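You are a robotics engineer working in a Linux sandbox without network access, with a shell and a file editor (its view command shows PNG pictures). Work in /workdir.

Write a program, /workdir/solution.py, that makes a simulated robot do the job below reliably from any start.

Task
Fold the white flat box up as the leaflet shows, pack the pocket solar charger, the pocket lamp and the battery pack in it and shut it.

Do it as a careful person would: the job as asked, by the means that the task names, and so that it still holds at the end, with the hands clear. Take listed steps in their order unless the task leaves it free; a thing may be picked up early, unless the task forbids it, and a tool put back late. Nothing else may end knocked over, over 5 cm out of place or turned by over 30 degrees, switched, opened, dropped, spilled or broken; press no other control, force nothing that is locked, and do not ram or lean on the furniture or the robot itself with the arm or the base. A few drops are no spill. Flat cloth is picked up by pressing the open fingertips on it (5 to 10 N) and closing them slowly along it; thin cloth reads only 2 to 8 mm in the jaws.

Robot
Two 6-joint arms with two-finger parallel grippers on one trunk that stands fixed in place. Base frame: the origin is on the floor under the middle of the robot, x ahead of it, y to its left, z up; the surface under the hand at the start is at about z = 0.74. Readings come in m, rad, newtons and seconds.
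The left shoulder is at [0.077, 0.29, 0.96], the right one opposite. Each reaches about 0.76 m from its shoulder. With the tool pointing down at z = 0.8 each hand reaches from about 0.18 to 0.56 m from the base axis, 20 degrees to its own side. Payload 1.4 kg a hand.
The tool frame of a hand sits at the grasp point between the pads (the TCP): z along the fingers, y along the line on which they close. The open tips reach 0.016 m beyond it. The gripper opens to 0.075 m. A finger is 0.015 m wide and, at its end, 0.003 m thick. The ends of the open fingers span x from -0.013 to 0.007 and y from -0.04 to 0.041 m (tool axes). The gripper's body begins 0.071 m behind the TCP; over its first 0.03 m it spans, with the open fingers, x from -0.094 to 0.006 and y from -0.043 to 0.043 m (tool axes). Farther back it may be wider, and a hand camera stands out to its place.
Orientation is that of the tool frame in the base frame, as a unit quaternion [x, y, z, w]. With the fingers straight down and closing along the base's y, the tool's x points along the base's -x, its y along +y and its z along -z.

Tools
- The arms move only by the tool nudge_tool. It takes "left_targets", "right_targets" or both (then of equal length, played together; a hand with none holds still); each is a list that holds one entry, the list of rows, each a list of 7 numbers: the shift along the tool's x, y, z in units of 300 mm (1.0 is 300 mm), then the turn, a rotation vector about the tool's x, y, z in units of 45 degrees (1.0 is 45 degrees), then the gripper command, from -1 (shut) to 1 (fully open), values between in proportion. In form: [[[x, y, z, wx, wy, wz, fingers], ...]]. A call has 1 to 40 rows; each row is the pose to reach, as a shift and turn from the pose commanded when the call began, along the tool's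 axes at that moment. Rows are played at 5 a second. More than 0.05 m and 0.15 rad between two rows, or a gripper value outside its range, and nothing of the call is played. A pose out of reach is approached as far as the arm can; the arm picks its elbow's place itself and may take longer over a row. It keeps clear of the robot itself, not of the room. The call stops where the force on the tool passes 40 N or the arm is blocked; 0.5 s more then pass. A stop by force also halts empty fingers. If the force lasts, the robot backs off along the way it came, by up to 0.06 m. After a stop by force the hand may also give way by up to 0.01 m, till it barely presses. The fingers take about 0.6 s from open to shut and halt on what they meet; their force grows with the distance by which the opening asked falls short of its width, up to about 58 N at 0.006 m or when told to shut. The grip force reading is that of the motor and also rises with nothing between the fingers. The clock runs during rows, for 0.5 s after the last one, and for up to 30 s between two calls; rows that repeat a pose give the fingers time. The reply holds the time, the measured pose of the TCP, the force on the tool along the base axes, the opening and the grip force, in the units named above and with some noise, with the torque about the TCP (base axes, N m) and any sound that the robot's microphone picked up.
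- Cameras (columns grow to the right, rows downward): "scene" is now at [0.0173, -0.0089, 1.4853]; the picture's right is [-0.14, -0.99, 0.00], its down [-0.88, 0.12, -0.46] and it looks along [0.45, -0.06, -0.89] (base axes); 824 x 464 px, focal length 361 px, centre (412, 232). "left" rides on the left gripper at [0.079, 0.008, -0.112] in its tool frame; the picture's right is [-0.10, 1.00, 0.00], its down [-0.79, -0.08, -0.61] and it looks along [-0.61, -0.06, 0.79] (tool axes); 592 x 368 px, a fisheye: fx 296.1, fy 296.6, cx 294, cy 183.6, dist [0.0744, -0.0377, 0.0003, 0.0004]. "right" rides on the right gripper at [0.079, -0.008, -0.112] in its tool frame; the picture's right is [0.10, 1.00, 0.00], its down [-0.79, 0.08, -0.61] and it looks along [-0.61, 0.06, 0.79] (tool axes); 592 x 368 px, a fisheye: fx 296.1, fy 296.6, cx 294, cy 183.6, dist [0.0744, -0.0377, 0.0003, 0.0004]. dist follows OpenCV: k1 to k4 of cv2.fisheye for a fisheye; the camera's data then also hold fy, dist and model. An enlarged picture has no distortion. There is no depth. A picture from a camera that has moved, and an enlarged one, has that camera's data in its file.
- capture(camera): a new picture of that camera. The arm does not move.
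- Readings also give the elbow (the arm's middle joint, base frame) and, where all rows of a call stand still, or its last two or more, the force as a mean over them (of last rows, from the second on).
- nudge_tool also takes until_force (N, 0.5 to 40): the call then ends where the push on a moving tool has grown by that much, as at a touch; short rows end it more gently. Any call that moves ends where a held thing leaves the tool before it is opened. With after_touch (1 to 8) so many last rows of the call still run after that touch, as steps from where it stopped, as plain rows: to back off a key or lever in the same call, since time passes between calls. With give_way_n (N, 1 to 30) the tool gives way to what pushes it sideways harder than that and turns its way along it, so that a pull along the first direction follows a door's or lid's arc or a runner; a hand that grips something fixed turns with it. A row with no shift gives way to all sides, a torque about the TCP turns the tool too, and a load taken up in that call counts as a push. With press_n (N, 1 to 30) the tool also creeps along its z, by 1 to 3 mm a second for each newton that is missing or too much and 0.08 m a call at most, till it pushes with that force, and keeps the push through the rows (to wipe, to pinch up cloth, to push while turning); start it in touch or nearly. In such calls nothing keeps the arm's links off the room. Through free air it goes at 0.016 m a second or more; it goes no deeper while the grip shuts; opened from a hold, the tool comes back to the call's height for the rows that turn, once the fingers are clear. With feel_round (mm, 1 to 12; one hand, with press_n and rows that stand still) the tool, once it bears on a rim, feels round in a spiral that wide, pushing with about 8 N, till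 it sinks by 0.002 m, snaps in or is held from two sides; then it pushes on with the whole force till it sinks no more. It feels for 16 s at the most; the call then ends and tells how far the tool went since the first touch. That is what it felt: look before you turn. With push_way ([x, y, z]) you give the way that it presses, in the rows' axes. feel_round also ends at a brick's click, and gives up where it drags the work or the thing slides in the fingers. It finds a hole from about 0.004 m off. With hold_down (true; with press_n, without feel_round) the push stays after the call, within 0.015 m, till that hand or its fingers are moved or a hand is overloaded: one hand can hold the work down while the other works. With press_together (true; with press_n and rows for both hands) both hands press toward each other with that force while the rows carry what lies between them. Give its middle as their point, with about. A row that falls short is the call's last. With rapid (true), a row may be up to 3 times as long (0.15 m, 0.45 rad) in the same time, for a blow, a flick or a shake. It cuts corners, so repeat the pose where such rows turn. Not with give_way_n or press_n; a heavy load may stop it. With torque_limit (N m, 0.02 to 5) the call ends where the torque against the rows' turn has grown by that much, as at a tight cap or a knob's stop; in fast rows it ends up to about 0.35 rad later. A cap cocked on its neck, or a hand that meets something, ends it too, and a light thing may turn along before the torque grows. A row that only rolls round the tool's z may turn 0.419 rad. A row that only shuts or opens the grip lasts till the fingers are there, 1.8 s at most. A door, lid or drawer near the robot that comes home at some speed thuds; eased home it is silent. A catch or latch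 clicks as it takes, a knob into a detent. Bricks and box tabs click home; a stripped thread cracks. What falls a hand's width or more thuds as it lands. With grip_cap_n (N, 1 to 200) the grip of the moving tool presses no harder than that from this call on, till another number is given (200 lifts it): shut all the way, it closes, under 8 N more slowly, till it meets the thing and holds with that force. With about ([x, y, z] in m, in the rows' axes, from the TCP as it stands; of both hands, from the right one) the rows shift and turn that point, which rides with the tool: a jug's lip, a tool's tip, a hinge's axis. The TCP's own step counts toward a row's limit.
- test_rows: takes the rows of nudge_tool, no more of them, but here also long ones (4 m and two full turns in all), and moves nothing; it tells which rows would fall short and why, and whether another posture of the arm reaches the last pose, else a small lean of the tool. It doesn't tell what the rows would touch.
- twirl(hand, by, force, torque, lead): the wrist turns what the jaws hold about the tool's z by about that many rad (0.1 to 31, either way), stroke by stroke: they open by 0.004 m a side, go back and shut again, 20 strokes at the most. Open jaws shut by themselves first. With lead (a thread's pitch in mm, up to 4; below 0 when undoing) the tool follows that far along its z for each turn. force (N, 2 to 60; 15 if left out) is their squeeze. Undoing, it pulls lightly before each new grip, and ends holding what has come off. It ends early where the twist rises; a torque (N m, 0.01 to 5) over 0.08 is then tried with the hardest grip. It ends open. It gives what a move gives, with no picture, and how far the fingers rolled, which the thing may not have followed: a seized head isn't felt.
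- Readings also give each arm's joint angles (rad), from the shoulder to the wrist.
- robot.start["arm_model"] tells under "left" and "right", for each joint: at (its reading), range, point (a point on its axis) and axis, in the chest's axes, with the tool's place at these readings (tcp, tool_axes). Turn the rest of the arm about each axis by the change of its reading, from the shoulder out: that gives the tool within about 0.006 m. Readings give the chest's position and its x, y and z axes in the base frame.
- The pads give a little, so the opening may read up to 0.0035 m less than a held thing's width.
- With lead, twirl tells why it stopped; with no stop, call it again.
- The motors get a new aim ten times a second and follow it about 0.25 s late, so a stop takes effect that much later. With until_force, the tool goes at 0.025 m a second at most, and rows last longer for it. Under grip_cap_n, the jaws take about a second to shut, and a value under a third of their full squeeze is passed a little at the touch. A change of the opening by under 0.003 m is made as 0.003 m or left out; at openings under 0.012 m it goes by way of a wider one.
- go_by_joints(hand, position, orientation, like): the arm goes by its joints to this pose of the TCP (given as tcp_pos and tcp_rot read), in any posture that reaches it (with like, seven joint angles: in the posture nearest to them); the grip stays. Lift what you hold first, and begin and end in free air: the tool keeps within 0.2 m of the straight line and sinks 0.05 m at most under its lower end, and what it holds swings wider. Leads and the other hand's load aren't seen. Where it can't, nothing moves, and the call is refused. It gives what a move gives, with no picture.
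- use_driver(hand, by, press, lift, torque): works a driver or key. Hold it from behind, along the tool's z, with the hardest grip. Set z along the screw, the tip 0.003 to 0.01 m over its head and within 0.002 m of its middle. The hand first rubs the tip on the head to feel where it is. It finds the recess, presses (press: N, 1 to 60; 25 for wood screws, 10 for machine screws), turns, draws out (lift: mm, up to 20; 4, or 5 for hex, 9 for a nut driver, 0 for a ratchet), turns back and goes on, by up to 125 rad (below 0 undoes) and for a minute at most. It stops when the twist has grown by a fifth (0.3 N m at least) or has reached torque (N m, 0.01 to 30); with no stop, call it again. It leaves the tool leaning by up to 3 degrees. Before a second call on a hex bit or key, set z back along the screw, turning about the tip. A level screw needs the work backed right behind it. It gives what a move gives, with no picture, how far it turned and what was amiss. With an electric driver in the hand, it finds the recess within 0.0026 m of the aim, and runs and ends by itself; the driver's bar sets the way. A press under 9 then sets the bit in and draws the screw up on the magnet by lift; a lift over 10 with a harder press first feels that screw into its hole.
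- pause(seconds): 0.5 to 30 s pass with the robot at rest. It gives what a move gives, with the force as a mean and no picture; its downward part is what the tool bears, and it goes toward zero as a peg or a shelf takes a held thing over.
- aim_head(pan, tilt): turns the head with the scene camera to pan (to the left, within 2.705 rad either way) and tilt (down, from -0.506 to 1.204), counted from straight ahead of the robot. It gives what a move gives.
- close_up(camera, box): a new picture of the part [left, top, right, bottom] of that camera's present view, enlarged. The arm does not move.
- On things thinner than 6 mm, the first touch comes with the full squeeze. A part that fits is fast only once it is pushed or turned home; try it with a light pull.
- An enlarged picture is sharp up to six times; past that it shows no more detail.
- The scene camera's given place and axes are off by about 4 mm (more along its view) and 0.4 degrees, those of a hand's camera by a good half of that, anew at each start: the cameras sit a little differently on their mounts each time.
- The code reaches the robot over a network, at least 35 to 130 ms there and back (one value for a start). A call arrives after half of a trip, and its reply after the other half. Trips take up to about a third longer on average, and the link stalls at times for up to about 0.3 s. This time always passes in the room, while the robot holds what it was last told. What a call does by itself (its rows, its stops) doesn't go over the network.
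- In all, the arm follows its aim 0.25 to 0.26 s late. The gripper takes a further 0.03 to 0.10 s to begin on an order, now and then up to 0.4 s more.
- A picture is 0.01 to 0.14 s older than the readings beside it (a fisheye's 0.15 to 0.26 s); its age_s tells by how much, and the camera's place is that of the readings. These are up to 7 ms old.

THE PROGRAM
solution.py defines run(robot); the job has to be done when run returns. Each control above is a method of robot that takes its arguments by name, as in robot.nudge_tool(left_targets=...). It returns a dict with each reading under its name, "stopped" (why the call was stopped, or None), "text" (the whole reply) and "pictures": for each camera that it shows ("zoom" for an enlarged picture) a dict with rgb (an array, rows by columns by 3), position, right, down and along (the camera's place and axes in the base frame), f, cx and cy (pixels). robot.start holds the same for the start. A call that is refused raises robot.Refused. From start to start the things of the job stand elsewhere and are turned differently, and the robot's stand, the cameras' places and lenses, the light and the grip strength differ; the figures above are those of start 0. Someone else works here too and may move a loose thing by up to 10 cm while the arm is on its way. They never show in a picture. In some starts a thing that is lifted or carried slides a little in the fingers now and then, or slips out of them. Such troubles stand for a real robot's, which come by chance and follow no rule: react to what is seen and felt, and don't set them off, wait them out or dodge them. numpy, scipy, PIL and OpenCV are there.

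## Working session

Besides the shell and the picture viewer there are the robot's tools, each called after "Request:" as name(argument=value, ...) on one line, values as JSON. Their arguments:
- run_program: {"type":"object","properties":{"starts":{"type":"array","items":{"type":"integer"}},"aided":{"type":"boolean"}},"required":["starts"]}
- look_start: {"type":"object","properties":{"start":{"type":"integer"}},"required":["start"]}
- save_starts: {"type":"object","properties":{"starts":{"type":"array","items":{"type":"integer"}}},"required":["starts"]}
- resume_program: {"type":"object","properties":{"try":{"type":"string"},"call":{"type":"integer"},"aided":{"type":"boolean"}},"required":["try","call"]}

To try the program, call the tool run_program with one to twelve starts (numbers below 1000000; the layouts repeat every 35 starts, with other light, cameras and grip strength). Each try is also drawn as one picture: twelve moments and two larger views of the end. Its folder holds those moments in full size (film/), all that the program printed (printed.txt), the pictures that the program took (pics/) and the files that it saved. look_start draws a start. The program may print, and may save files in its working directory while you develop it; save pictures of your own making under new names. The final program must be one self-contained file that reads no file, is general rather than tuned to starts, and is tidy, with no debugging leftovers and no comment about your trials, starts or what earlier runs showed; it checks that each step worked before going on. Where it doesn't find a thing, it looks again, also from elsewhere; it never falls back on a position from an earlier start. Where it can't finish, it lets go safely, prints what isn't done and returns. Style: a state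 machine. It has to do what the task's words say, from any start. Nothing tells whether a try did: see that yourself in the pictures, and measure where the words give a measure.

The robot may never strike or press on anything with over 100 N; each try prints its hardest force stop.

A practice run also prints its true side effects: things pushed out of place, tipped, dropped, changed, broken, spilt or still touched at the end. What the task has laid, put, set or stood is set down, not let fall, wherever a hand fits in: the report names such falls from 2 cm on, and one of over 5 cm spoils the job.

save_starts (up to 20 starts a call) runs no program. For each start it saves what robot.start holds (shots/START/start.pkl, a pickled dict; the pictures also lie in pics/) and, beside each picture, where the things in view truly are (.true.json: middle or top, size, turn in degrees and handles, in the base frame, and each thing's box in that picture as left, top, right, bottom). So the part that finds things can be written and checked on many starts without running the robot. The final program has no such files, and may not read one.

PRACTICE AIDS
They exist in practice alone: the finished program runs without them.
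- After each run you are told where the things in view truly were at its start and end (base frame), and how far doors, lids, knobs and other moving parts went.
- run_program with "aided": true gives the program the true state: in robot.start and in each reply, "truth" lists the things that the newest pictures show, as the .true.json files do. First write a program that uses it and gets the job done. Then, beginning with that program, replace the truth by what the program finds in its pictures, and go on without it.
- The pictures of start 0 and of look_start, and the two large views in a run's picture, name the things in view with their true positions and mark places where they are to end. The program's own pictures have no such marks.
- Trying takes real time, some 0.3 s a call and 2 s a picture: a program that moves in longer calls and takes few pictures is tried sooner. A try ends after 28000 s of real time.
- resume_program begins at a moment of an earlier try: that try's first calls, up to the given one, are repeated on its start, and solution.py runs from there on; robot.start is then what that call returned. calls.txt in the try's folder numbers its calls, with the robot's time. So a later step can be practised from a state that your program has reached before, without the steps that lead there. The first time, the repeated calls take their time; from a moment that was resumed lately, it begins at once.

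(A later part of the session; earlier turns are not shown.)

Request:
run_program(starts=[129,130,131,132,133,134,135,136,137,138,139], aided=true)

```text
start 129: the program ran to its end; ended at 16 s after 12 calls; force stops 0; side effects: none; picture: runs/145_start129/film.png
truly, at the start (base frame, m): white flat box middle [0.406, -0.22, 0.741], turned -61.0 degrees; pocket solar charger middle [0.33, 0.025, 0.748], turned 148.0 degrees; white flat box inside top [0.407, -0.219, 0.743], turned -61.0 degrees; pocket lamp middle [0.441, 0.027, 0.749], turned 23.0 degrees; battery pack middle [0.584, 0.058, 0.749], turned 152.0 degrees; white flat box front wall middle [0.337, -0.259, 0.741], turned to -0.0 degrees (shut 90.0, open 0.0); white flat box wall top middle [0.314, -0.272, 0.741], turned to -0.0 degrees (shut 90.0, open 0.0); white flat box inner wall middle [0.292, -0.284, 0.741], turned to -0.0 degrees (shut 90.0, open 0.0); white flat box left front ear middle [0.276, -0.157, 0.741], turned to -0.0 degrees (shut 90.0, open 0.0); white flat box left side middle [0.347, -0.116, 0.741], turned to 0.0 degrees (shut 90.0, open 0.0); white flat box right front ear middle [0.393, -0.364, 0.741], turned to -0.0 degrees (shut 90.0, open 0.0); white flat box back wall middle [0.475, -0.181, 0.741], turned to -0.0 degrees (shut 90.0, open 0.0); white flat box right side middle [0.464, -0.324, 0.741], turned to 0.0 degrees (shut 90.0, open 0.0); white flat box left back ear middle [0.416, -0.078, 0.741], turned to 0.0 degrees (shut 90.0, open 0.0); white flat box right back ear middle [0.533, -0.285, 0.741], turned to 0.0 degrees (shut 90.0, open 0.0); white flat box lid middle [0.54, -0.145, 0.741], turned to -0.0 degrees (shut 90.0, open 0.0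)
truly, at the end (base frame, m): white flat box middle [0.406, -0.22, 0.741], turned -61.0 degrees; pocket solar charger middle [0.33, 0.025, 0.748], turned 148.0 degrees; white flat box inside top [0.407, -0.219, 0.743], turned -61.0 degrees; pocket lamp middle [0.441, 0.027, 0.749], turned 23.0 degrees; battery pack middle [0.584, 0.058, 0.749], turned 152.0 degrees; white flat box right front ear middle [0.393, -0.364, 0.741], turned to -0.0 degrees (shut 90.0, open 0.0); white flat box inner wall middle [0.292, -0.284, 0.741], turned to -0.0 degrees (shut 90.0, open 0.0); white flat box wall top middle [0.314, -0.272, 0.741], turned to -0.0 degrees (shut 90.0, open 0.0); white flat box front wall middle [0.337, -0.259, 0.741], turned to -0.0 degrees (shut 90.0, open 0.0); white flat box right side middle [0.464, -0.324, 0.741], turned to 0.0 degrees (shut 90.0, open 0.0); white flat box left front ear middle [0.276, -0.157, 0.741], turned to -0.0 degrees (shut 90.0, open 0.0); white flat box right back ear middle [0.533, -0.285, 0.741], turned to 0.0 degrees (shut 90.0, open 0.0); white flat box back wall middle [0.475, -0.181, 0.741], turned to -0.0 degrees (shut 90.0, open 0.0); white flat box left side middle [0.347, -0.116, 0.741], turned to 0.0 degrees (shut 90.0, open 0.0); red plug middle [0.327, -0.832, 0.746], turned 0.0 degrees; box leaflet middle [0.675, -0.568, 0.873], turned -90.0 degrees
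truly, parts that move: white flat box front wall turns from 90 (shut) to 0 (open) degrees: -0 at the start, -0 to -0 on the way, -0 at the end; white flat box wall top turns from 90 (shut) to 0 (open) degrees: -0 at the start, -0 to -0 on the way, -0 at the end; white flat box inner wall turns from 90 (shut) to 0 (open) degrees: -0 at the start, -0 to -0 on the way, -0 at the end; white flat box left front ear turns from 90 (shut) to 0 (open) degrees: -0 at the start, -0 to -0 on the way, -0 at the end; white flat box left side turns from 90 (shut) to 0 (open) degrees: 0 at the start, 0 to 0 on the way, 0 at the end; white flat box right front ear turns from 90 (shut) to 0 (open) degrees: -0 at the start, -0 to -0 on the way, -0 at the end; white flat box back wall turns from 90 (shut) to 0 (open) degrees: -0 at the start, -0 to -0 on the way, -0 at the end; white flat box right side turns from 90 (shut) to 0 (open) degrees: 0 at the start, 0 to 0 on the way, 0 at the end
[-6.5  7.   0.5] [-7.5  6.4  0.6] [-8.5  6.   0.4] [-7.3  6.2  0.5] 7

start 130: the program ran to its end; ended at 17 s after 13 calls; force stops 0; side effects: none; picture: runs/145_start130/film.png
truly, at the start (base frame, m): white flat box middle [0.461, -0.025, 0.741], turned -77.0 degrees; pocket solar charger middle [0.323, 0.177, 0.748], turned -72.0 degrees; white flat box inside top [0.463, -0.025, 0.743], turned -77.0 degrees; pocket lamp middle [0.46, 0.186, 0.749], turned 22.0 degrees; battery pack middle [0.573, 0.176, 0.749], turned 82.0 degrees; white flat box left side middle [0.435, 0.091, 0.741], turned to 0.0 degrees (shut 90.0, open 0.0); white flat box inner wall middle [0.334, -0.054, 0.741], turned to -0.0 degrees (shut 90.0, open 0.0); white flat box left front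 ear middle [0.355, 0.073, 0.741], turned to -0.0 degrees (shut 90.0, open 0.0); white flat box wall top middle [0.358, -0.048, 0.741], turned to -0.0 degrees (shut 90.0, open 0.0); white flat box left back ear middle [0.512, 0.108, 0.741], turned to 0.0 degrees (shut 90.0, open 0.0); white flat box front wall middle [0.384, -0.043, 0.741], turned to -0.0 degrees (shut 90.0, open 0.0); white flat box right front ear middle [0.407, -0.159, 0.741], turned to -0.0 degrees (shut 90.0, open 0.0); white flat box left lid wing middle [0.59, 0.114, 0.741], turned to 0.0 degrees (shut 90.0, open 0.0); white flat box right side middle [0.487, -0.142, 0.741], turned to 0.0 degrees (shut 90.0, open 0.0); white flat box back wall middle [0.538, -0.008, 0.741], turned to -0.0 degrees (shut 90.0, open 0.0); white flat box lid middle [0.611, 0.008, 0.741], turned to -0.0 degrees (shut 90.0, open 0.0)
truly, at the end (base frame, m): white flat box middle [0.461, -0.025, 0.741], turned -77.0 degrees; pocket solar charger middle [0.323, 0.177, 0.748], turned -72.0 degrees; white flat box inside top [0.463, -0.025, 0.743], turned -77.0 degrees; pocket lamp middle [0.46, 0.186, 0.749], turned 22.0 degrees; battery pack middle [0.573, 0.176, 0.749], turned 82.0 degrees; yellow plug middle [0.387, -0.677, 0.746], turned 0.0 degrees; white plug middle [0.447, -0.697, 0.746], turned 0.0 degrees; white flat box right front ear middle [0.407, -0.159, 0.741], turned to -0.0 degrees (shut 90.0, open 0.0); box leaflet middle [0.654, -0.383, 0.873], turned -93.0 degrees; white flat box right side middle [0.487, -0.142, 0.741], turned to 0.0 degrees (shut 90.0, open 0.0); white flat box left front ear middle [0.355, 0.073, 0.741], turned to -0.0 degrees (shut 90.0, open 0.0)
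truly, parts that move: white flat box left side turns from 90 (shut) to 0 (open) degrees: 0 at the start, 0 to 0 on the way, 0 at the end; white flat box inner wall turns from 90 (shut) to 0 (open) degrees: -0 at the start, -0 to -0 on the way, -0 at the end; white flat box left front ear turns from 90 (shut) to 0 (open) degrees: -0 at the start, -0 to -0 on the way, -0 at the end; white flat box wall top turns from 90 (shut) to 0 (open) degrees: -0 at the start, -0 to -0 on the way, -0 at the end; white flat box left back ear turns from 90 (shut) to 0 (open) degrees: 0 at the start, 0 to 0 on the way, 0 at the end; white flat box front wall turns from 90 (shut) to 0 (open) degrees: -0 at the start, -0 to -0 on the way, -0 at the end; white flat box right front ear turns from 90 (shut) to 0 (open) degrees: -0 at the start, -0 to -0 on the way, -0 at the end; white flat box left lid wing turns from 90 (shut) to 0 (open) degrees: 0 at the start, 0 to 0 on the way, 0 at the end
[ 8.5  6.5 -0.7] [ 9.1  7.8 -1.2] [9.2 6.9 0.6] [10.   6.5  0. ] 8

start 131: the program ran to its end; ended at 17 s after 12 calls; force stops 0; side effects: none; picture: runs/145_start131/film.png
truly, at the start (base frame, m): white flat box middle [0.38, -0.092, 0.741], turned -71.0 degrees; pocket solar charger middle [0.353, 0.136, 0.748], turned -74.0 degrees; white flat box inside top [0.381, -0.091, 0.743], turned -71.0 degrees; pocket lamp middle [0.343, 0.226, 0.749], turned 103.0 degrees; battery pack middle [0.487, 0.158, 0.749], turned -62.0 degrees; white flat box front wall middle [0.305, -0.118, 0.741], turned to -0.0 degrees (shut 90.0, open 0.0); white flat box wall top middle [0.28, -0.127, 0.741], turned to -0.0 degrees (shut 90.0, open 0.0); white flat box inner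 wall middle [0.256, -0.135, 0.741], turned to -0.0 degrees (shut 90.0, open 0.0); white flat box right front ear middle [0.342, -0.231, 0.741], turned to -0.0 degrees (shut 90.0, open 0.0); white flat box left front ear middle [0.263, -0.007, 0.741], turned to -0.0 degrees (shut 90.0, open 0.0); white flat box right side middle [0.419, -0.204, 0.741], turned to 0.0 degrees (shut 90.0, open 0.0); white flat box left side middle [0.34, 0.02, 0.741], turned to 0.0 degrees (shut 90.0, open 0.0); white flat box left back ear middle [0.414, 0.046, 0.741], turned to 0.0 degrees (shut 90.0, open 0.0); white flat box back wall middle [0.454, -0.066, 0.741], turned to -0.0 degrees (shut 90.0, open 0.0); white flat box right back ear middle [0.493, -0.178, 0.741], turned to 0.0 degrees (shut 90.0, open 0.0); white flat box left lid wing middle [0.491, 0.062, 0.741], turned to 0.0 degrees (shut 90.0, open 0.0)
truly, at the end (base frame, m): white flat box middle [0.38, -0.092, 0.741], turned -71.0 degrees; pocket solar charger middle [0.353, 0.136, 0.748], turned -74.0 degrees; white flat box inside top [0.381, -0.091, 0.743], turned -71.0 degrees; pocket lamp middle [0.343, 0.226, 0.749], turned 103.0 degrees; battery pack middle [0.487, 0.158, 0.749], turned -62.0 degrees; white flat box right front ear middle [0.342, -0.231, 0.741], turned to -0.0 degrees (shut 90.0, open 0.0); white flat box right side middle [0.419, -0.204, 0.741], turned to 0.0 degrees (shut 90.0, open 0.0); white flat box inner wall middle [0.256, -0.135, 0.741], turned to -0.0 degrees (shut 90.0, open 0.0); box leaflet middle [0.631, -0.452, 0.873], turned -86.0 degrees; white flat box wall top middle [0.28, -0.127, 0.741], turned to -0.0 degrees (shut 90.0, open 0.0); white plug middle [0.447, -0.747,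 0.746], turned 0.0 degrees; white flat box front wall middle [0.305, -0.118, 0.741], turned to -0.0 degrees (shut 90.0, open 0.0); white flat box right back ear middle [0.493, -0.178, 0.741], turned to 0.0 degrees (shut 90.0, open 0.0)
truly, parts that move: white flat box front wall turns from 90 (shut) to 0 (open) degrees: -0 at the start, -0 to -0 on the way, -0 at the end; white flat box wall top turns from 90 (shut) to 0 (open) degrees: -0 at the start, -0 to -0 on the way, -0 at the end; white flat box inner wall turns from 90 (shut) to 0 (open) degrees: -0 at the start, -0 to -0 on the way, -0 at the end; white flat box right front ear turns from 90 (shut) to 0 (open) degrees: -0 at the start, -0 to -0 on the way, -0 at the end; white flat box left front ear turns from 90 (shut) to 0 (open) degrees: -0 at the start, -0 to -0 on the way, -0 at the end; white flat box right side turns from 90 (shut) to 0 (open) degrees: 0 at the start, 0 to 0 on the way, 0 at the end; white flat box left side turns from 90 (shut) to 0 (open) degrees: 0 at the start, 0 to 0 on the way, 0 at the end; white flat box left back ear turns from 90 (shut) to 0 (open) degrees: 0 at the start, 0 to 0 on the way, 0 at the end
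[ 3.5 -4.   0.5] [ 3.1 -5.2 -0.5] [ 3.3 -5.2  0.3] [ 2.1 -4.1  0.6] 7

start 132: the program ran to its end; ended at 18 s after 13 calls; force stops 0; side effects: none; picture: runs/145_start132/film.png
truly, at the start (base frame, m): white flat box middle [0.454, -0.091, 0.741], turned -95.0 degrees; pocket solar charger middle [0.341, 0.11, 0.748], turned -2.0 degrees; white flat box inside top [0.456, -0.091, 0.743], turned -95.0 degrees; pocket lamp middle [0.433, 0.169, 0.749], turned -133.0 degrees; battery pack middle [0.623, 0.158, 0.749], turned -116.0 degrees; white flat box inner wall middle [0.324, -0.08, 0.741], turned to -0.0 degrees (shut 90.0, open 0.0); white flat box wall top middle [0.35, -0.082, 0.741], turned to -0.0 degrees (shut 90.0, open 0.0); white flat box left front ear middle [0.383, 0.035, 0.741], turned to -0.0 degrees (shut 90.0, open 0.0); white flat box front wall middle [0.375, -0.084, 0.741], turned to -0.0 degrees (shut 90.0, open 0.0); white flat box left side middle [0.464, 0.028, 0.741], turned to 0.0 degrees (shut 90.0, open 0.0); white flat box right front ear middle [0.363, -0.203, 0.741], turned to -0.0 degrees (shut 90.0, open 0.0); white flat box left back ear middle [0.543, 0.021, 0.741], turned to 0.0 degrees (shut 90.0, open 0.0); white flat box right side middle [0.444, -0.21, 0.741], turned to 0.0 degrees (shut 90.0, open 0.0); white flat box back wall middle [0.533, -0.097, 0.741], turned to -0.0 degrees (shut 90.0, open 0.0); white flat box right back ear middle [0.523, -0.216, 0.741], turned to 0.0 degrees (shut 90.0, open 0.0); white flat box left lid wing middle [0.619, 0.004, 0.741], turned to 0.0 degrees (shut 90.0, open 0.0)
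truly, at the end (base frame, m): white flat box middle [0.454, -0.091, 0.741], turned -95.0 degrees; pocket solar charger middle [0.341, 0.11, 0.748], turned -2.0 degrees; white flat box inside top [0.456, -0.091, 0.743], turned -95.0 degrees; pocket lamp middle [0.433, 0.169, 0.749], turned -133.0 degrees; battery pack middle [0.623, 0.158, 0.749], turned -116.0 degrees; white flat box right front ear middle [0.363, -0.203, 0.741], turned to -0.0 degrees (shut 90.0, open 0.0); white flat box right side middle [0.444, -0.21, 0.741], turned to 0.0 degrees (shut 90.0, open 0.0); white plug middle [0.447, -0.747, 0.746], turned 0.0 degrees; box leaflet middle [0.656, -0.449, 0.873], turned -81.0 degrees; white flat box right back ear middle [0.523, -0.216, 0.741], turned to 0.0 degrees (shut 90.0, open 0.0); white flat box inner wall middle [0.324, -0.08, 0.741], turned to -0.0 degrees (shut 90.0, open 0.0); white flat box wall top middle [0.35, -0.082, 0.741], turned to -0.0 degrees (shut 90.0, open 0.0); white flat box front wall middle [0.375, -0.084, 0.741], turned to -0.0 degrees (shut 90.0, open 0.0)
truly, parts that move: white flat box inner wall turns from 90 (shut) to 0 (open) degrees: -0 at the start, -0 to -0 on the way, -0 at the end; white flat box wall top turns from 90 (shut) to 0 (open) degrees: -0 at the start, -0 to -0 on the way, -0 at the end; white flat box left front ear turns from 90 (shut) to 0 (open) degrees: -0 at the start, -0 to -0 on the way, -0 at the end; white flat box front wall turns from 90 (shut) to 0 (open) degrees: -0 at the start, -0 to -0 on the way, -0 at the end; white flat box left side turns from 90 (shut) to 0 (open) degrees: 0 at the start, 0 to 0 on the way, 0 at the end; white flat box right front ear turns from 90 (shut)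 to 0 (open) degrees: -0 at the start, -0 to -0 on the way, -0 at the end; white flat box left back ear turns from 90 (shut) to 0 (open) degrees: 0 at the start, 0 to 0 on the way, 0 at the end; white flat box right side turns from 90 (shut) to 0 (open) degrees: 0 at the start, 0 to 0 on the way, 0 at the end
[2.  3.5 0.2] [1.7 3.2 0.3] [2.3 3.7 0.2] [ 2.1  2.3 -0.3] 8

start 133: the program ran to its end; ended at 17 s after 12 calls; force stops 0; side effects: none; picture: runs/145_start133/film.png
truly, at the start (base frame, m): white flat box middle [0.378, -0.088, 0.741], turned -90.0 degrees; pocket solar charger middle [0.356, 0.105, 0.748], turned 56.0 degrees; white flat box inside top [0.38, -0.088, 0.743], turned -90.0 degrees; pocket lamp middle [0.453, 0.107, 0.749], turned -126.0 degrees; battery pack middle [0.548, 0.113, 0.749], turned -26.0 degrees; white flat box front wall middle [0.299, -0.088, 0.741], turned to -0.0 degrees (shut 90.0, open 0.0); white flat box wall top middle [0.273, -0.088, 0.741], turned to -0.0 degrees (shut 90.0, open 0.0); white flat box inner wall middle [0.248, -0.088, 0.741], turned to -0.0 degrees (shut 90.0, open 0.0); white flat box right front ear middle [0.297, -0.207, 0.741], turned to -0.0 degrees (shut 90.0, open 0.0); white flat box right side middle [0.378, -0.207, 0.741], turned to 0.0 degrees (shut 90.0, open 0.0); white flat box left front ear middle [0.297, 0.031, 0.741], turned to -0.0 degrees (shut 90.0, open 0.0); white flat box back wall middle [0.458, -0.088, 0.741], turned to -0.0 degrees (shut 90.0, open 0.0); white flat box left side middle [0.378, 0.031, 0.741], turned to 0.0 degrees (shut 90.0, open 0.0); white flat box right back ear middle [0.457, -0.207, 0.741], turned to 0.0 degrees (shut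 90.0, open 0.0); white flat box left back ear middle [0.457, 0.031, 0.741], turned to 0.0 degrees (shut 90.0, open 0.0); white flat box lid middle [0.532, -0.088, 0.741], turned to -0.0 degrees (shut 90.0, open 0.0)
truly, at the end (base frame, m): white flat box middle [0.378, -0.088, 0.741], turned -90.0 degrees; pocket solar charger middle [0.356, 0.105, 0.748], turned 56.0 degrees; white flat box inside top [0.38, -0.088, 0.743], turned -90.0 degrees; pocket lamp middle [0.453, 0.107, 0.749], turned -126.0 degrees; battery pack middle [0.548, 0.113, 0.749], turned -26.0 degrees; white flat box right front ear middle [0.297, -0.207, 0.741], turned to -0.0 degrees (shut 90.0, open 0.0); white flat box right side middle [0.378, -0.207, 0.741], turned to 0.0 degrees (shut 90.0, open 0.0); red plug middle [0.277, -0.782, 0.746], turned 0.0 degrees; yellow plug middle [0.337, -0.777, 0.746], turned 0.0 degrees; white flat box right back ear middle [0.457, -0.207, 0.741], turned to 0.0 degrees (shut 90.0, open 0.0); box leaflet middle [0.644, -0.478, 0.873], turned -90.0 degrees; white plug middle [0.397, -0.797, 0.746], turned 0.0 degrees; white flat box inner wall middle [0.248, -0.088, 0.741], turned to -0.0 degrees (shut 90.0, open 0.0); white flat box wall top middle [0.273, -0.088, 0.741], turned to -0.0 degrees (shut 90.0, open 0.0); white flat box front wall middle [0.299, -0.088, 0.741], turned to -0.0 degrees (shut 90.0, open 0.0); green plug middle [0.307, -0.847, 0.746], turned 0.0 degrees
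truly, parts that move: white flat box front wall turns from 90 (shut) to 0 (open) degrees: -0 at the start, -0 to -0 on the way, -0 at the end; white flat box wall top turns from 90 (shut) to 0 (open) degrees: -0 at the start, -0 to -0 on the way, -0 at the end; white flat box inner wall turns from 90 (shut) to 0 (open) degrees: -0 at the start, -0 to -0 on the way, -0 at the end; white flat box right front ear turns from 90 (shut) to 0 (open) degrees: -0 at the start, -0 to -0 on the way, -0 at the end; white flat box right side turns from 90 (shut) to 0 (open) degrees: 0 at the start, 0 to 0 on the way, 0 at the end; white flat box left front ear turns from 90 (shut) to 0 (open) degrees: -0 at the start, -0 to -0 on the way, -0 at the end; white flat box back wall turns from 90 (shut) to 0 (open) degrees: -0 at the start, -0 to -0 on the way, -0 at the end; white flat box left side turns from 90 (shut) to 0 (open) degrees: 0 at the start, 0 to 0 on the way, 0 at the end
[ 0.5 -4.5  0. ] [-0.4 -4.5 -0.4] [-0.6 -4.3 -0.3] [ 0.7 -4.2 -0.3] 7

start 134: the program ran to its end; ended at 17 s after 12 calls; force stops 0; side effects: none; picture: runs/145_start134/film.png
truly, at the start (base frame, m): white flat box middle [0.327, -0.193, 0.741], turned -60.0 degrees; pocket solar charger middle [0.265, 0.1, 0.748], turned -3.0 degrees; white flat box inside top [0.328, -0.192, 0.743], turned -60.0 degrees; pocket lamp middle [0.365, 0.084, 0.749], turned 12.0 degrees; battery pack middle [0.449, 0.046, 0.749], turned -144.0 degrees; white flat box left lid wing middle [0.406, -0.021, 0.741], turned to 0.0 degrees (shut 90.0, open 0.0); white flat box left back ear middle [0.334, -0.051, 0.741], turned to 0.0 degrees (shut 90.0, open 0.0); white flat box front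 wall middle [0.258, -0.234, 0.741], turned to -0.0 degrees (shut 90.0, open 0.0); white flat box wall top middle [0.236, -0.247, 0.741], turned to -0.0 degrees (shut 90.0, open 0.0); white flat box left side middle [0.266, -0.091, 0.741], turned to 0.0 degrees (shut 90.0, open 0.0); white flat box right side middle [0.387, -0.296, 0.741], turned to 0.0 degrees (shut 90.0, open 0.0); white flat box right front ear middle [0.316, -0.337, 0.741], turned to -0.0 degrees (shut 90.0, open 0.0); white flat box inner wall middle [0.214, -0.26, 0.741], turned to -0.0 degrees (shut 90.0, open 0.0); white flat box back wall middle [0.395, -0.153, 0.741], turned to -0.0 degrees (shut 90.0, open 0.0); white flat box right back ear middle [0.455, -0.256, 0.741], turned to 0.0 degrees (shut 90.0, open 0.0); white flat box left front ear middle [0.196, -0.132, 0.741], turned to -0.0 degrees (shut 90.0, open 0.0)
truly, at the end (base frame, m): white flat box middle [0.327, -0.193, 0.741], turned -60.0 degrees; pocket solar charger middle [0.265, 0.1, 0.748], turned -3.0 degrees; white flat box inside top [0.328, -0.192, 0.743], turned -60.0 degrees; pocket lamp middle [0.365, 0.084, 0.749], turned 12.0 degrees; battery pack middle [0.449, 0.046, 0.749], turned -144.0 degrees; white flat box right front ear middle [0.316, -0.337, 0.741], turned to -0.0 degrees (shut 90.0, open 0.0); white flat box inner wall middle [0.214, -0.26, 0.741], turned to -0.0 degrees (shut 90.0, open 0.0); white flat box right side middle [0.387, -0.296, 0.741], turned to 0.0 degrees (shut 90.0, open 0.0); white flat box wall top middle [0.236, -0.247, 0.741], turned to -0.0 degrees (shut 90.0, open 0.0); white flat box front wall middle [0.258, -0.234, 0.741], turned to -0.0 degrees (shut 90.0, open 0.0);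 white flat box right back ear middle [0.455, -0.256, 0.741], turned to 0.0 degrees (shut 90.0, open 0.0); white flat box left front ear middle [0.196, -0.132, 0.741], turned to -0.0 degrees (shut 90.0, open 0.0); white flat box back wall middle [0.395, -0.153, 0.741], turned to -0.0 degrees (shut 90.0, open 0.0); box leaflet middle [0.638, -0.531, 0.873], turned -89.0 degrees; white flat box right lid wing middle [0.516, -0.208, 0.741], turned to 0.0 degrees (shut 90.0, open 0.0); red plug middle [0.277, -0.832, 0.746], turned 0.0 degrees
truly, parts that move: white flat box left lid wing turns from 90 (shut) to 0 (open) degrees: 0 at the start, 0 to 0 on the way, 0 at the end; white flat box left back ear turns from 90 (shut) to 0 (open) degrees: 0 at the start, 0 to 0 on the way, 0 at the end; white flat box front wall turns from 90 (shut) to 0 (open) degrees: -0 at the start, -0 to -0 on the way, -0 at the end; white flat box wall top turns from 90 (shut) to 0 (open) degrees: -0 at the start, -0 to -0 on the way, -0 at the end; white flat box left side turns from 90 (shut) to 0 (open) degrees: 0 at the start, 0 to 0 on the way, 0 at the end; white flat box right side turns from 90 (shut) to 0 (open) degrees: 0 at the start, 0 to 0 on the way, 0 at the end; white flat box right front ear turns from 90 (shut) to 0 (open) degrees: -0 at the start, -0 to -0 on the way, -0 at the end; white flat box inner wall turns from 90 (shut) to 0 (open) degrees: -0 at the start, -0 to -0 on the way, -0 at the end
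[ 7.  -6.5  0.7] [ 5.  -7.8  0.2] [ 5.4 -7.2 -0.5] [ 6.3 -6.8  1.1] 7

start 135: the program ran to its end; ended at 17 s after 13 calls; force stops 0; side effects: none; picture: runs/145_start135/film.png
truly, at the start (base frame, m): white flat box middle [0.478, -0.007, 0.741], turned -99.0 degrees; pocket solar charger middle [0.261, 0.216, 0.748], turned -33.0 degrees; white flat box inside top [0.48, -0.007, 0.743], turned -99.0 degrees; pocket lamp middle [0.37, 0.226, 0.749], turned 22.0 degrees; battery pack middle [0.621, 0.169, 0.749], turned 28.0 degrees; white flat box left front ear middle [0.415, 0.123, 0.741], turned to -0.0 degrees (shut 90.0, open 0.0); white flat box inner wall middle [0.349, 0.013, 0.741], turned to -0.0 degrees (shut 90.0, open 0.0); white flat box wall top middle [0.374, 0.009, 0.741], turned to -0.0 degrees (shut 90.0, open 0.0); white flat box front wall middle [0.4, 0.005, 0.741], turned to -0.0 degrees (shut 90.0, open 0.0); white flat box right front ear middle [0.379, -0.112, 0.741], turned to -0.0 degrees (shut 90.0, open 0.0); white flat box left side middle [0.496, 0.111, 0.741], turned to 0.0 degrees (shut 90.0, open 0.0); white flat box right side middle [0.46, -0.125, 0.741], turned to 0.0 degrees (shut 90.0, open 0.0); white flat box left back ear middle [0.574, 0.099, 0.741], turned to 0.0 degrees (shut 90.0, open 0.0); white flat box back wall middle [0.556, -0.019, 0.741], turned to -0.0 degrees (shut 90.0, open 0.0); white flat box right back ear middle [0.538, -0.136, 0.741], turned to 0.0 degrees (shut 90.0, open 0.0); white flat box left lid wing middle [0.648, 0.077, 0.741], turned to 0.0 degrees (shut 90.0, open 0.0)
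truly, at the end (base frame, m): white flat box middle [0.478, -0.007, 0.741], turned -99.0 degrees; pocket solar charger middle [0.261, 0.216, 0.748], turned -33.0 degrees; white flat box inside top [0.48, -0.007, 0.743], turned -99.0 degrees; pocket lamp middle [0.37, 0.226, 0.749], turned 22.0 degrees; battery pack middle [0.621, 0.169, 0.749], turned 28.0 degrees; red plug middle [0.277, -0.682, 0.746], turned 0.0 degrees; white plug middle [0.397, -0.697, 0.746], turned 0.0 degrees; green plug middle [0.307, -0.747, 0.746], turned 0.0 degrees; box leaflet middle [0.606, -0.397, 0.873], turned -90.0 degrees; white flat box left front ear middle [0.415, 0.123, 0.741], turned to -0.0 degrees (shut 90.0, open 0.0); white flat box right front ear middle [0.379, -0.112, 0.741], turned to -0.0 degrees (shut 90.0, open 0.0)
truly, parts that move: white flat box left front ear turns from 90 (shut) to 0 (open) degrees: -0 at the start, -0 to -0 on the way, -0 at the end; white flat box inner wall turns from 90 (shut) to 0 (open) degrees: -0 at the start, -0 to -0 on the way, -0 at the end; white flat box wall top turns from 90 (shut) to 0 (open) degrees: -0 at the start, -0 to -0 on the way, -0 at the end; white flat box front wall turns from 90 (shut) to 0 (open) degrees: -0 at the start, -0 to -0 on the way, -0 at the end; white flat box right front ear turns from 90 (shut) to 0 (open) degrees: -0 at the start, -0 to -0 on the way, -0 at the end; white flat box left side turns from 90 (shut) to 0 (open) degrees: 0 at the start, 0 to 0 on the way, 0 at the end; white flat box right side turns from 90 (shut) to 0 (open) degrees: 0 at the start, 0 to 0 on the way, 0 at the end; white flat box left back ear turns from 90 (shut) to 0 (open) degrees: 0 at the start, 0 to 0 on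 the way, 0 at the end
[-2.5  1.   0.2] [-1.9  0.7  1. ] [-2.4  0.4 -1.2] [-3.7 -0.5 -0.5] 8

start 136: the program ran to its end; ended at 17 s after 13 calls; force stops 0; side effects: none; picture: runs/145_start136/film.png
truly, at the start (base frame, m): white flat box middle [0.516, -0.081, 0.741], turned 162.0 degrees; pocket solar charger middle [0.372, 0.1, 0.748], turned -75.0 degrees; white flat box inside top [0.515, -0.082, 0.743], turned 162.0 degrees; pocket lamp middle [0.474, 0.181, 0.749], turned 87.0 degrees; battery pack middle [0.528, 0.109, 0.749], turned 53.0 degrees; white flat box right back ear middle [0.378, -0.118, 0.741], turned to 0.0 degrees (shut 90.0, open 0.0); white flat box right side middle [0.403, -0.043, 0.741], turned to 0.0 degrees (shut 90.0, open 0.0); white flat box right lid wing middle [0.364, -0.195, 0.741], turned to 0.0 degrees (shut 90.0, open 0.0); white flat box right front ear middle [0.429, 0.034, 0.741], turned to -0.0 degrees (shut 90.0, open 0.0); white flat box back wall middle [0.491, -0.156, 0.741], turned to -0.0 degrees (shut 90.0, open 0.0); white flat box lid middle [0.467, -0.226, 0.741], turned to -0.0 degrees (shut 90.0, open 0.0); white flat box front wall middle [0.541, -0.006, 0.741], turned to -0.0 degrees (shut 90.0, open 0.0); white flat box inner wall middle [0.557, 0.043, 0.741], turned to -0.0 degrees (shut 90.0, open 0.0); white flat box lid flap middle [0.445, -0.292, 0.741], turned to 0.0 degrees (shut 90.0, open 0.0); white flat box wall top middle [0.549, 0.019, 0.741], turned to -0.0 degrees (shut 90.0, open 0.0); white flat box left back ear middle [0.604, -0.193, 0.741], turned to 0.0 degrees (shut 90.0, open 0.0)
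truly, at the end (base frame, m): white flat box middle [0.516, -0.081, 0.741], turned 162.0 degrees; pocket solar charger middle [0.372, 0.1, 0.748], turned -75.0 degrees; white flat box inside top [0.515, -0.082, 0.743], turned 162.0 degrees; pocket lamp middle [0.474, 0.181, 0.749], turned 87.0 degrees; battery pack middle [0.528, 0.109, 0.749], turned 53.0 degrees; white flat box lid flap middle [0.445, -0.292, 0.741], turned to 0.0 degrees (shut 90.0, open 0.0); white flat box right lid wing middle [0.364, -0.195, 0.741], turned to 0.0 degrees (shut 90.0, open 0.0); white flat box lid middle [0.467, -0.226, 0.741], turned to -0.0 degrees (shut 90.0, open 0.0); white flat box right back ear middle [0.378, -0.118, 0.741], turned to 0.0 degrees (shut 90.0, open 0.0); white flat box left lid wing middle [0.569, -0.263, 0.741], turned to 0.0 degrees (shut 90.0, open 0.0); white flat box back wall middle [0.491, -0.156, 0.741], turned to -0.0 degrees (shut 90.0, open 0.0)
truly, parts that move: white flat box right back ear turns from 90 (shut) to 0 (open) degrees: 0 at the start, 0 to 0 on the way, 0 at the end; white flat box right side turns from 90 (shut) to 0 (open) degrees: 0 at the start, 0 to 0 on the way, 0 at the end; white flat box right lid wing turns from 90 (shut) to 0 (open) degrees: 0 at the start, 0 to 0 on the way, 0 at the end; white flat box right front ear turns from 90 (shut) to 0 (open) degrees: -0 at the start, -0 to -0 on the way, -0 at the end; white flat box back wall turns from 90 (shut) to 0 (open) degrees: -0 at the start, -0 to -0 on the way, -0 at the end; white flat box lid turns from 90 (shut) to 0 (open) degrees: -0 at the start, -0 to -0 on the way, -0 at the end; white flat box front wall turns from 90 (shut) to 0 (open) degrees: -0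 at the start, -0 to -0 on the way, -0 at the end; white flat box inner wall turns from 90 (shut) to 0 (open) degrees: -0 at the start, -0 to -0 on the way, -0 at the end
[ 2.5 -4.  -0.3] [ 1.5 -5.5  0. ] [ 1.9 -5.4 -0.6] [ 3.3 -5.5  0.9] 8

start 137: the program ran to its end; ended at 16 s after 13 calls; force stops 0; side effects: none; picture: runs/145_start137/film.png
truly, at the start (base frame, m): white flat box middle [0.397, -0.235, 0.741], turned 171.0 degrees; pocket solar charger middle [0.321, 0.009, 0.748], turned 29.0 degrees; white flat box inside top [0.397, -0.237, 0.743], turned 171.0 degrees; pocket lamp middle [0.411, -0.02, 0.749], turned 153.0 degrees; battery pack middle [0.548, 0.043, 0.749], turned -35.0 degrees; white flat box right back ear middle [0.267, -0.295, 0.741], turned to 0.0 degrees (shut 90.0, open 0.0); white flat box right side middle [0.279, -0.217, 0.741], turned to 0.0 degrees (shut 90.0, open 0.0); white flat box right lid wing middle [0.266, -0.373, 0.741], turned to 0.0 degrees (shut 90.0, open 0.0); white flat box back wall middle [0.385, -0.314, 0.741], turned to -0.0 degrees (shut 90.0, open 0.0); white flat box right front ear middle [0.292, -0.136, 0.741], turned to -0.0 degrees (shut 90.0, open 0.0); white flat box lid middle [0.374, -0.387, 0.741], turned to -0.0 degrees (shut 90.0, open 0.0); white flat box front wall middle [0.409, -0.157, 0.741], turned to -0.0 degrees (shut 90.0, open 0.0); white flat box wall top middle [0.413, -0.131, 0.741], turned to -0.0 degrees (shut 90.0, open 0.0); white flat box lid flap middle [0.363, -0.456, 0.741], turned to 0.0 degrees (shut 90.0, open 0.0); white flat box inner wall middle [0.417, -0.106, 0.741], turned to -0.0 degrees (shut 90.0, open 0.0); white flat box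 left back ear middle [0.503, -0.331, 0.741], turned to 0.0 degrees (shut 90.0, open 0.0)
truly, at the end (base frame, m): white flat box middle [0.397, -0.235, 0.741], turned 171.0 degrees; pocket solar charger middle [0.321, 0.009, 0.748], turned 29.0 degrees; white flat box inside top [0.397, -0.237, 0.743], turned 171.0 degrees; pocket lamp middle [0.411, -0.02, 0.749], turned 153.0 degrees; battery pack middle [0.548, 0.043, 0.749], turned -35.0 degrees; white flat box right lid wing middle [0.266, -0.373, 0.741], turned to 0.0 degrees (shut 90.0, open 0.0); white flat box lid flap middle [0.363, -0.456, 0.741], turned to 0.0 degrees (shut 90.0, open 0.0); white flat box lid middle [0.374, -0.387, 0.741], turned to -0.0 degrees (shut 90.0, open 0.0); white flat box right back ear middle [0.267, -0.295, 0.741], turned to 0.0 degrees (shut 90.0, open 0.0); white flat box back wall middle [0.385, -0.314, 0.741], turned to -0.0 degrees (shut 90.0, open 0.0); white flat box left lid wing middle [0.48, -0.406, 0.741], turned to 0.0 degrees (shut 90.0, open 0.0); white flat box right side middle [0.279, -0.217, 0.741], turned to 0.0 degrees (shut 90.0, open 0.0); white flat box left back ear middle [0.503, -0.331, 0.741], turned to 0.0 degrees (shut 90.0, open 0.0); white flat box right front ear middle [0.292, -0.136, 0.741], turned to -0.0 degrees (shut 90.0, open 0.0); white flat box left side middle [0.515, -0.253, 0.741], turned to 0.0 degrees (shut 90.0, open 0.0); white flat box front wall middle [0.409, -0.157, 0.741], turned to -0.0 degrees (shut 90.0, open 0.0)
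truly, parts that move: white flat box right back ear turns from 90 (shut) to 0 (open) degrees: 0 at the start, 0 to 0 on the way, 0 at the end; white flat box right side turns from 90 (shut) to 0 (open) degrees: 0 at the start, 0 to 0 on the way, 0 at the end; white flat box right lid wing turns from 90 (shut) to 0 (open) degrees: 0 at the start, 0 to 0 on the way, 0 at the end; white flat box back wall turns from 90 (shut) to 0 (open) degrees: -0 at the start, -0 to -0 on the way, -0 at the end; white flat box right front ear turns from 90 (shut) to 0 (open) degrees: -0 at the start, -0 to -0 on the way, -0 at the end; white flat box lid turns from 90 (shut) to 0 (open) degrees: -0 at the start, -0 to -0 on the way, -0 at the end; white flat box front wall turns from 90 (shut) to 0 (open) degrees: -0 at the start, -0 to -0 on the way, -0 at the end; white flat box wall top turns from 90 (shut) to 0 (open) degrees: -0 at the start, -0 to -0 on the way, -0 at the end
[-1.  -7.   0.3] [-2.4 -8.3  0.2] [-1.9 -7.9  1.1] [-0.7 -8.5  0.4] 8

start 138: the program ran to its end; ended at 17 s after 13 calls; force stops 0; side effects: none; picture: runs/145_start138/film.png
truly, at the start (base frame, m): white flat box middle [0.532, -0.215, 0.741], turned 82.0 degrees; pocket solar charger middle [0.495, 0.049, 0.748], turned 42.0 degrees; white flat box inside top [0.53, -0.215, 0.743], turned 82.0 degrees; pocket lamp middle [0.618, 0.01, 0.749], turned 9.0 degrees; battery pack middle [0.724, 0.093, 0.749], turned -173.0 degrees; white flat box lid flap middle [0.312, -0.182, 0.741], turned to -0.0 degrees (shut 90.0, open 0.0); white flat box lid middle [0.38, -0.193, 0.741], turned to -0.0 degrees (shut 90.0, open 0.0); white flat box right lid wing middle [0.394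, -0.085, 0.741], turned to 0.0 degrees (shut 90.0, open 0.0); white flat box left lid wing middle [0.362, -0.299, 0.741], turned to 0.0 degrees (shut 90.0, open 0.0); white flat box back wall middle [0.453, -0.204, 0.741], turned to -0.0 degrees (shut 90.0, open 0.0); white flat box right back ear middle [0.472, -0.086, 0.741], turned to 0.0 degrees (shut 90.0, open 0.0); white flat box left back ear middle [0.437, -0.321, 0.741], turned to 0.0 degrees (shut 90.0, open 0.0); white flat box right side middle [0.549, -0.097, 0.741], turned to 0.0 degrees (shut 90.0, open 0.0); white flat box left side middle [0.514, -0.333, 0.741], turned to 0.0 degrees (shut 90.0, open 0.0); white flat box front wall middle [0.61, -0.227, 0.741], turned to -0.0 degrees (shut 90.0, open 0.0); white flat box right front ear middle [0.63, -0.11, 0.741], turned to -0.0 degrees (shut 90.0, open 0.0)
truly, at the end (base frame, m): white flat box middle [0.532, -0.215, 0.741], turned 82.0 degrees; pocket solar charger middle [0.495, 0.049, 0.748], turned 42.0 degrees; white flat box inside top [0.53, -0.215, 0.743], turned 82.0 degrees; pocket lamp middle [0.618, 0.01, 0.749], turned 9.0 degrees; battery pack middle [0.724, 0.093, 0.749], turned -173.0 degrees; white flat box left lid wing middle [0.362, -0.299, 0.741], turned to 0.0 degrees (shut 90.0, open 0.0); white flat box left back ear middle [0.437, -0.321, 0.741], turned to 0.0 degrees (shut 90.0, open 0.0); white flat box lid flap middle [0.312, -0.182, 0.741], turned to -0.0 degrees (shut 90.0, open 0.0); white flat box left side middle [0.514, -0.333, 0.741], turned to 0.0 degrees (shut 90.0, open 0.0); white flat box lid middle [0.38, -0.193, 0.741], turned to -0.0 degrees (shut 90.0, open 0.0); white flat box back wall middle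 [0.453, -0.204, 0.741], turned to -0.0 degrees (shut 90.0, open 0.0); white flat box left front ear middle [0.595, -0.345, 0.741], turned to -0.0 degrees (shut 90.0, open 0.0); white flat box right lid wing middle [0.394, -0.085, 0.741], turned to 0.0 degrees (shut 90.0, open 0.0)
truly, parts that move: white flat box lid flap turns from 90 (shut) to 0 (open) degrees: -0 at the start, -0 to -0 on the way, -0 at the end; white flat box lid turns from 90 (shut) to 0 (open) degrees: -0 at the start, -0 to -0 on the way, -0 at the end; white flat box right lid wing turns from 90 (shut) to 0 (open) degrees: 0 at the start, 0 to 0 on the way, 0 at the end; white flat box left lid wing turns from 90 (shut) to 0 (open) degrees: 0 at the start, 0 to 0 on the way, 0 at the end; white flat box back wall turns from 90 (shut) to 0 (open) degrees: -0 at the start, -0 to -0 on the way, -0 at the end; white flat box right back ear turns from 90 (shut) to 0 (open) degrees: 0 at the start, 0 to 0 on the way, 0 at the end; white flat box left back ear turns from 90 (shut) to 0 (open) degrees: 0 at the start, 0 to 0 on the way, 0 at the end; white flat box right side turns from 90 (shut) to 0 (open) degrees: 0 at the start, 0 to 0 on the way, 0 at the end
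[-1.5  0.  -0.5] [-1.6 -0.6 -0. ] [-2.1  0.3  1.3] [-0.1 -0.1  0.2] 8

start 139: the program ran to its end; ended at 17 s after 12 calls; force stops 0; side effects: none; picture: runs/145_start139/film.png
truly, at the start (base frame, m): white flat box middle [0.374, -0.075, 0.741], turned -60.0 degrees; pocket solar charger middle [0.293, 0.124, 0.748], turned 122.0 degrees; white flat box inside top [0.375, -0.074, 0.743], turned -60.0 degrees; pocket lamp middle [0.492, 0.178, 0.749], turned -12.0 degrees; battery pack middle [0.589, 0.162, 0.749], turned 105.0 degrees; white flat box front wall middle [0.305, -0.115, 0.741], turned to -0.0 degrees (shut 90.0, open 0.0); white flat box wall top middle [0.283, -0.128, 0.741], turned to -0.0 degrees (shut 90.0, open 0.0); white flat box inner wall middle [0.261, -0.141, 0.741], turned to -0.0 degrees (shut 90.0, open 0.0); white flat box left front ear middle [0.243, -0.014, 0.741], turned to -0.0 degrees (shut 90.0, open 0.0); white flat box left side middle [0.314, 0.028, 0.741], turned to 0.0 degrees (shut 90.0, open 0.0); white flat box back wall middle [0.442, -0.035, 0.741], turned to -0.0 degrees (shut 90.0, open 0.0); white flat box right front ear middle [0.363, -0.219, 0.741], turned to -0.0 degrees (shut 90.0, open 0.0); white flat box right side middle [0.434, -0.178, 0.741], turned to 0.0 degrees (shut 90.0, open 0.0); white flat box left back ear middle [0.382, 0.067, 0.741], turned to 0.0 degrees (shut 90.0, open 0.0); white flat box right back ear middle [0.502, -0.138, 0.741], turned to 0.0 degrees (shut 90.0, open 0.0); white flat box lid middle [0.506, 0.002, 0.741], turned to -0.0 degrees (shut 90.0, open 0.0)
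truly, at the end (base frame, m): white flat box middle [0.374, -0.075, 0.741], turned -60.0 degrees; pocket solar charger middle [0.293, 0.124, 0.748], turned 122.0 degrees; white flat box inside top [0.375, -0.074, 0.743], turned -60.0 degrees; pocket lamp middle [0.492, 0.178, 0.749], turned -12.0 degrees; battery pack middle [0.589, 0.162, 0.749], turned 105.0 degrees; red plug middle [0.277, -0.732, 0.746], turned 0.0 degrees; white flat box right front ear middle [0.363, -0.219, 0.741], turned to -0.0 degrees (shut 90.0, open 0.0); white flat box inner wall middle [0.261, -0.141, 0.741], turned to -0.0 degrees (shut 90.0, open 0.0); green plug middle [0.307, -0.797, 0.746], turned 0.0 degrees; box leaflet middle [0.63, -0.493, 0.873], turned -88.0 degrees; white flat box wall top middle [0.283, -0.128, 0.741], turned to -0.0 degrees (shut 90.0, open 0.0); white flat box right side middle [0.434, -0.178, 0.741], turned to 0.0 degrees (shut 90.0, open 0.0); white flat box front wall middle [0.305, -0.115, 0.741], turned to -0.0 degrees (shut 90.0, open 0.0)
truly, parts that move: white flat box front wall turns from 90 (shut) to 0 (open) degrees: -0 at the start, -0 to -0 on the way, -0 at the end; white flat box wall top turns from 90 (shut) to 0 (open) degrees: -0 at the start, -0 to -0 on the way, -0 at the end; white flat box inner wall turns from 90 (shut) to 0 (open) degrees: -0 at the start, -0 to -0 on the way, -0 at the end; white flat box left front ear turns from 90 (shut) to 0 (open) degrees: -0 at the start, -0 to -0 on the way, -0 at the end; white flat box left side turns from 90 (shut) to 0 (open) degrees: 0 at the start, 0 to 0 on the way, 0 at the end; white flat box back wall turns from 90 (shut) to 0 (open) degrees: -0 at the start, -0 to -0 on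 the way, -0 at the end; white flat box right front ear turns from 90 (shut) to 0 (open) degrees: -0 at the start, -0 to -0 on the way, -0 at the end; white flat box right side turns from 90 (shut) to 0 (open) degrees: 0 at the start, 0 to 0 on the way, 0 at the end
[ 4.5 -1.   0.8] [ 2.3 -1.7  0.8] [ 0.2 -0.8  1.3] [ 1.4  0.4 -0.8] 7
```

```bash
cd /workdir/dev; time OMP_NUM_THREADS=1 python3 sim.py 24 25 26 27 28 29 30 31 32 33 34 0 1 2 3 4 5 6 7 8 9 10 11 12
```

```text
24 ok 715s cpu20 Sr42:b(500,-440) rs5 Sr0:l(440,-520) Sr0:s(380,-440) Hr(418,-54,-30) ls15 re10 Hr(418,-54,60) le14 li8 lw16 f20 Hr(398,-34,-60) rw11 sc20 l20 bp13 l10
25 ok 659s cpu24 Hl(409,-18,2) rs19 ls10 Hr(409,-58,22) le10 Hl(389,-38,-78) re5 li7 f20 Hr(329,-38,-38) rw15 lw11 sc12 l20 bp20 Hr(389,-38,-68) l14
26 ok 720s cpu21 rs3 Sr15:s(300,-420) Hl(404,-36,-30) ls10 re11 Sl30:b(620,200) Hr(424,-36,60) le15 li8 f18 Sr42:l(380,-440) lw17 Hl(404,104,-70) rw8 sc20 l10 bp20 l15
27 ok 692s cpu25 Hl(336,-108,5) rs11 Sr15:s(300,-420) Hl(396,-28,-25) ls10 re8 Hl(416,-128,55) le7 li5 lw10 f14 Hr(396,-128,115) rw12 sc20 l20 bp20 Hr(396,-48,75) l11
28 ok 758s cpu21 Sr42:b(480,-440) rs15 Sr0:s(360,-460) Hl(398,-92,-20) Sl0:l(280,140) ls7 Hl(418,-52,-30) re10 Hr(418,-52,60) le14 li8 lw16 f20 Hl(378,28,-60) rw7 sc20 l19 bp9 l7
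29 ok 769s cpu30 Hr(354,-200,11) rs12 Sl30:b(600,100) Sr15:l(280,-420) Hr(434,-60,-39) ls11 re17 Sl42:b(260,-300) Sr0:s(360,-440) Hr(434,-60,61) le15 li8 lw19 f18 Hr(374,-60,-59) rw10 sc20 l20 bp20 l5
30 ok 698s cpu22 Sl42:b(620,240) ls10 Hl(394,14,1) rs11 Hr(394,14,31) le13 Sl0:l(480,260) Hl(414,54,-59) re15 li8 rw16 Hr(374,-26,51) lw16 f15 sc7 l20 bp20 l6
31 ok 712s cpu32 Hr(499,-145,162) rs10 ls11 Hr(439,-125,-148) re14 Sr15:s(380,-440) Hr(419,-125,122) le13 li7 Sl30:b(600,140) rw18 Hr(379,-125,62) lw14 f20 sc20 l10 bp20 Hr(439,-85,62) l11
32 FAIL 0s cpu2 TROUBLE in choose: no place for the box is within reach
33 FAIL 1282s cpu154 Sl46:l(600,100) ls4 Hr(471,-195,152) rs12 Hr(411,-135,-58) re13 Sr46:s(560,-520) Sr53:l(580,-420) Hr(451,25,112) le10 li7 f13 Hl(411,-55,22) rw11 lw16 sc20 l20 Hr(471,-35,-68) Hl(471,-15,-68) Hl(471,-35,-68) Hl(471,-15,-68) Hl(471,-35,-68) Hl(471,-15,-68) Hl(471,-35,-68) Hl(471,-15,-68) Hl(471,-35,-68) Hl(471,-15,-68) Hl(471,-35,-68) Hl(471,-15,-68) Hl(471,-35,-68) Hl(471,-15,-68) Hl(471,-35,-68) Hl(471,-15,-68) Hl(471,-35,-68) Hl(471,-15,-68) Hl(471,-35,-68) Hl(471,-15,-68) Hl(471,-35,-68) Hl(471,-15,-68) Hl(471,-35,-68) Hl(471,-15,-68) Hl(471,-35,-68) Hl(471,-15,-68) Hl(471,-35,-68) Hl(471,-15,-68) Hl(471,-35,-68) Hl(471,-15,-68) Hl(471,-35,-68) Hl(471,-15,-68) Hl(471,-35,-68) Hl(471,-15,-68) Hl(471,-35,-68) Hl(471,-15,-68) Hl(471,-35,-68) Hl(471,-15,-68)
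34 ok 679s cpu22 Hl(418,-76,-19) rs11 ls9 Hl(438,-56,-39) re16 Hr(418,-136,61) le6 li8 lw14 Sl30:b(620,200) f20 Hr(398,24,-69) rw7 sc20 l20 bp20 l14
0 ok 737s cpu24 Sr42:b(460,-440) rs16 Hr(496,-78,-73) Sr15:l(280,-420) Hl(416,-58,-133) ls12 re17 Sr0:s(360,-440) Hr(416,2,127) le17 li7 rw20 Hr(436,2,67) lw11 f20 sc20 l20 bp20 l20
1 ok 781s cpu25 Sl42:b(620,200) Sr15:s(300,-420) Hl(420,-28,-17) rs10 ls18 Hl(420,-8,-27) re10 Sl15:l(320,200) Hl(420,-48,63) le12 li8 f20 Sl0:l(300,100) lw13 Hr(460,-128,123) rw11 !roomr-4 !roomr-6 sc14 l20 bp13 Hr(400,-8,63) !roomr-4 l11 !roomr-6
2 ok 681s cpu22 Sl15:s(260,180) Hl(472,-54,160) rs20 ls8 Hr(452,-74,130) le16 Hr(412,-34,-110) re8 li7 f7 Hr(332,6,-40) rw16 lw10 sc20 l20 bp20 Hr(372,6,-80) l11
3 ok 774s cpu32 Sl46:b(600,100) Hr(370,-226,11) rs16 Sr0:l(440,-560) Hr(370,-166,-79) Hr(430,-106,-159) ls11 re11 Sr15:s(360,-440) Hr(430,-26,121) le17 li7 rw12 Sl42:b(300,-280) Hr(430,-26,71) lw11 f20 sc20 l20 bp20 l20
4 ok 733s cpu22 Sr53:b(580,-540) Hr(454,-233,-151) ls11 Hr(434,-233,149) rs6 Hr(394,-213,-51) re5 Sr30:l(360,-500) Hr(494,-53,69) le7 li7 lw12 f18 Hr(414,-133,-71) rw9 sc20 l20 bp20 l4
5 ok 759s cpu26 Hl(401,-77,-5) rs9 Sr30:l(440,-440) Hl(421,-37,-25) ls17 re7 Sl30:b(620,200) Hr(441,-57,65) le11 li8 f20 Sl0:s(300,80) lw16 Hl(321,-97,-25) rw15 sc17 l14 bp16 Hr(381,-37,-75) l11
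6 ok 717s cpu25 Hr(435,-39,-170) ls9 Hl(455,-59,-180) rs7 Hr(435,-59,-150) re13 Sr15:s(280,-420) Hr(375,-119,110) !roomr-3 le6 li7 rw7 Hr(375,-99,50) lw19 Sl30:b(260,180) f15 sc20 l10 bp20 l7
7 ok 666s cpu24 Hr(454,-87,177) rs11 ls17 Hr(434,-87,-153) re16 Hr(394,-167,117) le8 li7 rw15 Hr(394,-147,67) lw14 Sl42:l(300,-280) f20 sc20 l20 bp18 l16
8 ok 714s cpu36 Hr(396,-52,-6) rs13 ls10 Hr(416,-112,24) le14 Hl(416,-32,-26) re9 Sl0:s(440,200) Sl42:b(640,200) Hr(416,-112,64) li8 lw19 f20 Hr(396,48,-66) rw10 sc20 l20 bp20 l16
9 ok 718s cpu24 Sr42:l(560,-560) Sr53:b(460,-560) Sr0:s(360,-520) Hr(458,-128,168) rs10 ls13 Hr(458,-108,138) le11 Hr(418,-28,-122) re17 li7 lw10 Hr(438,-108,-72) rw10 f17 sc20 l20 bp15 l10
10 ok 705s cpu26 Sl42:b(600,100) Hr(445,-158,-179) ls9 Hl(545,-138,161) rs6 Hr(465,-98,-149) re13 Sr0:s(300,-500) Hr(365,-178,111) le4 li7 rw11 Hr(365,-198,61) lw14 f19 sc20 l20 bp11 l2
11 ok 719s cpu23 Sr46:b(360,-440) rs10 Sr15:l(280,-420) Sr0:s(300,-520) Hr(425,-92,-37) ls11 re10 Hr(405,-72,63) le10 li8 lw12 f20 Hr(365,-52,33) rw10 sc20 l20 bp20 Hr(385,-52,53) l11
12 ok 668s cpu26 Hr(473,-112,161) rs11 ls10 Hr(433,-112,131) le15 Hr(453,-32,-69) re11 li7 rw10 Hr(353,-112,51) lw12 f20 l13 bp20 Hr(393,8,61) sc13 l15
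real	6m24.269s
user	11m44.595s
sys	0m26.193s
```

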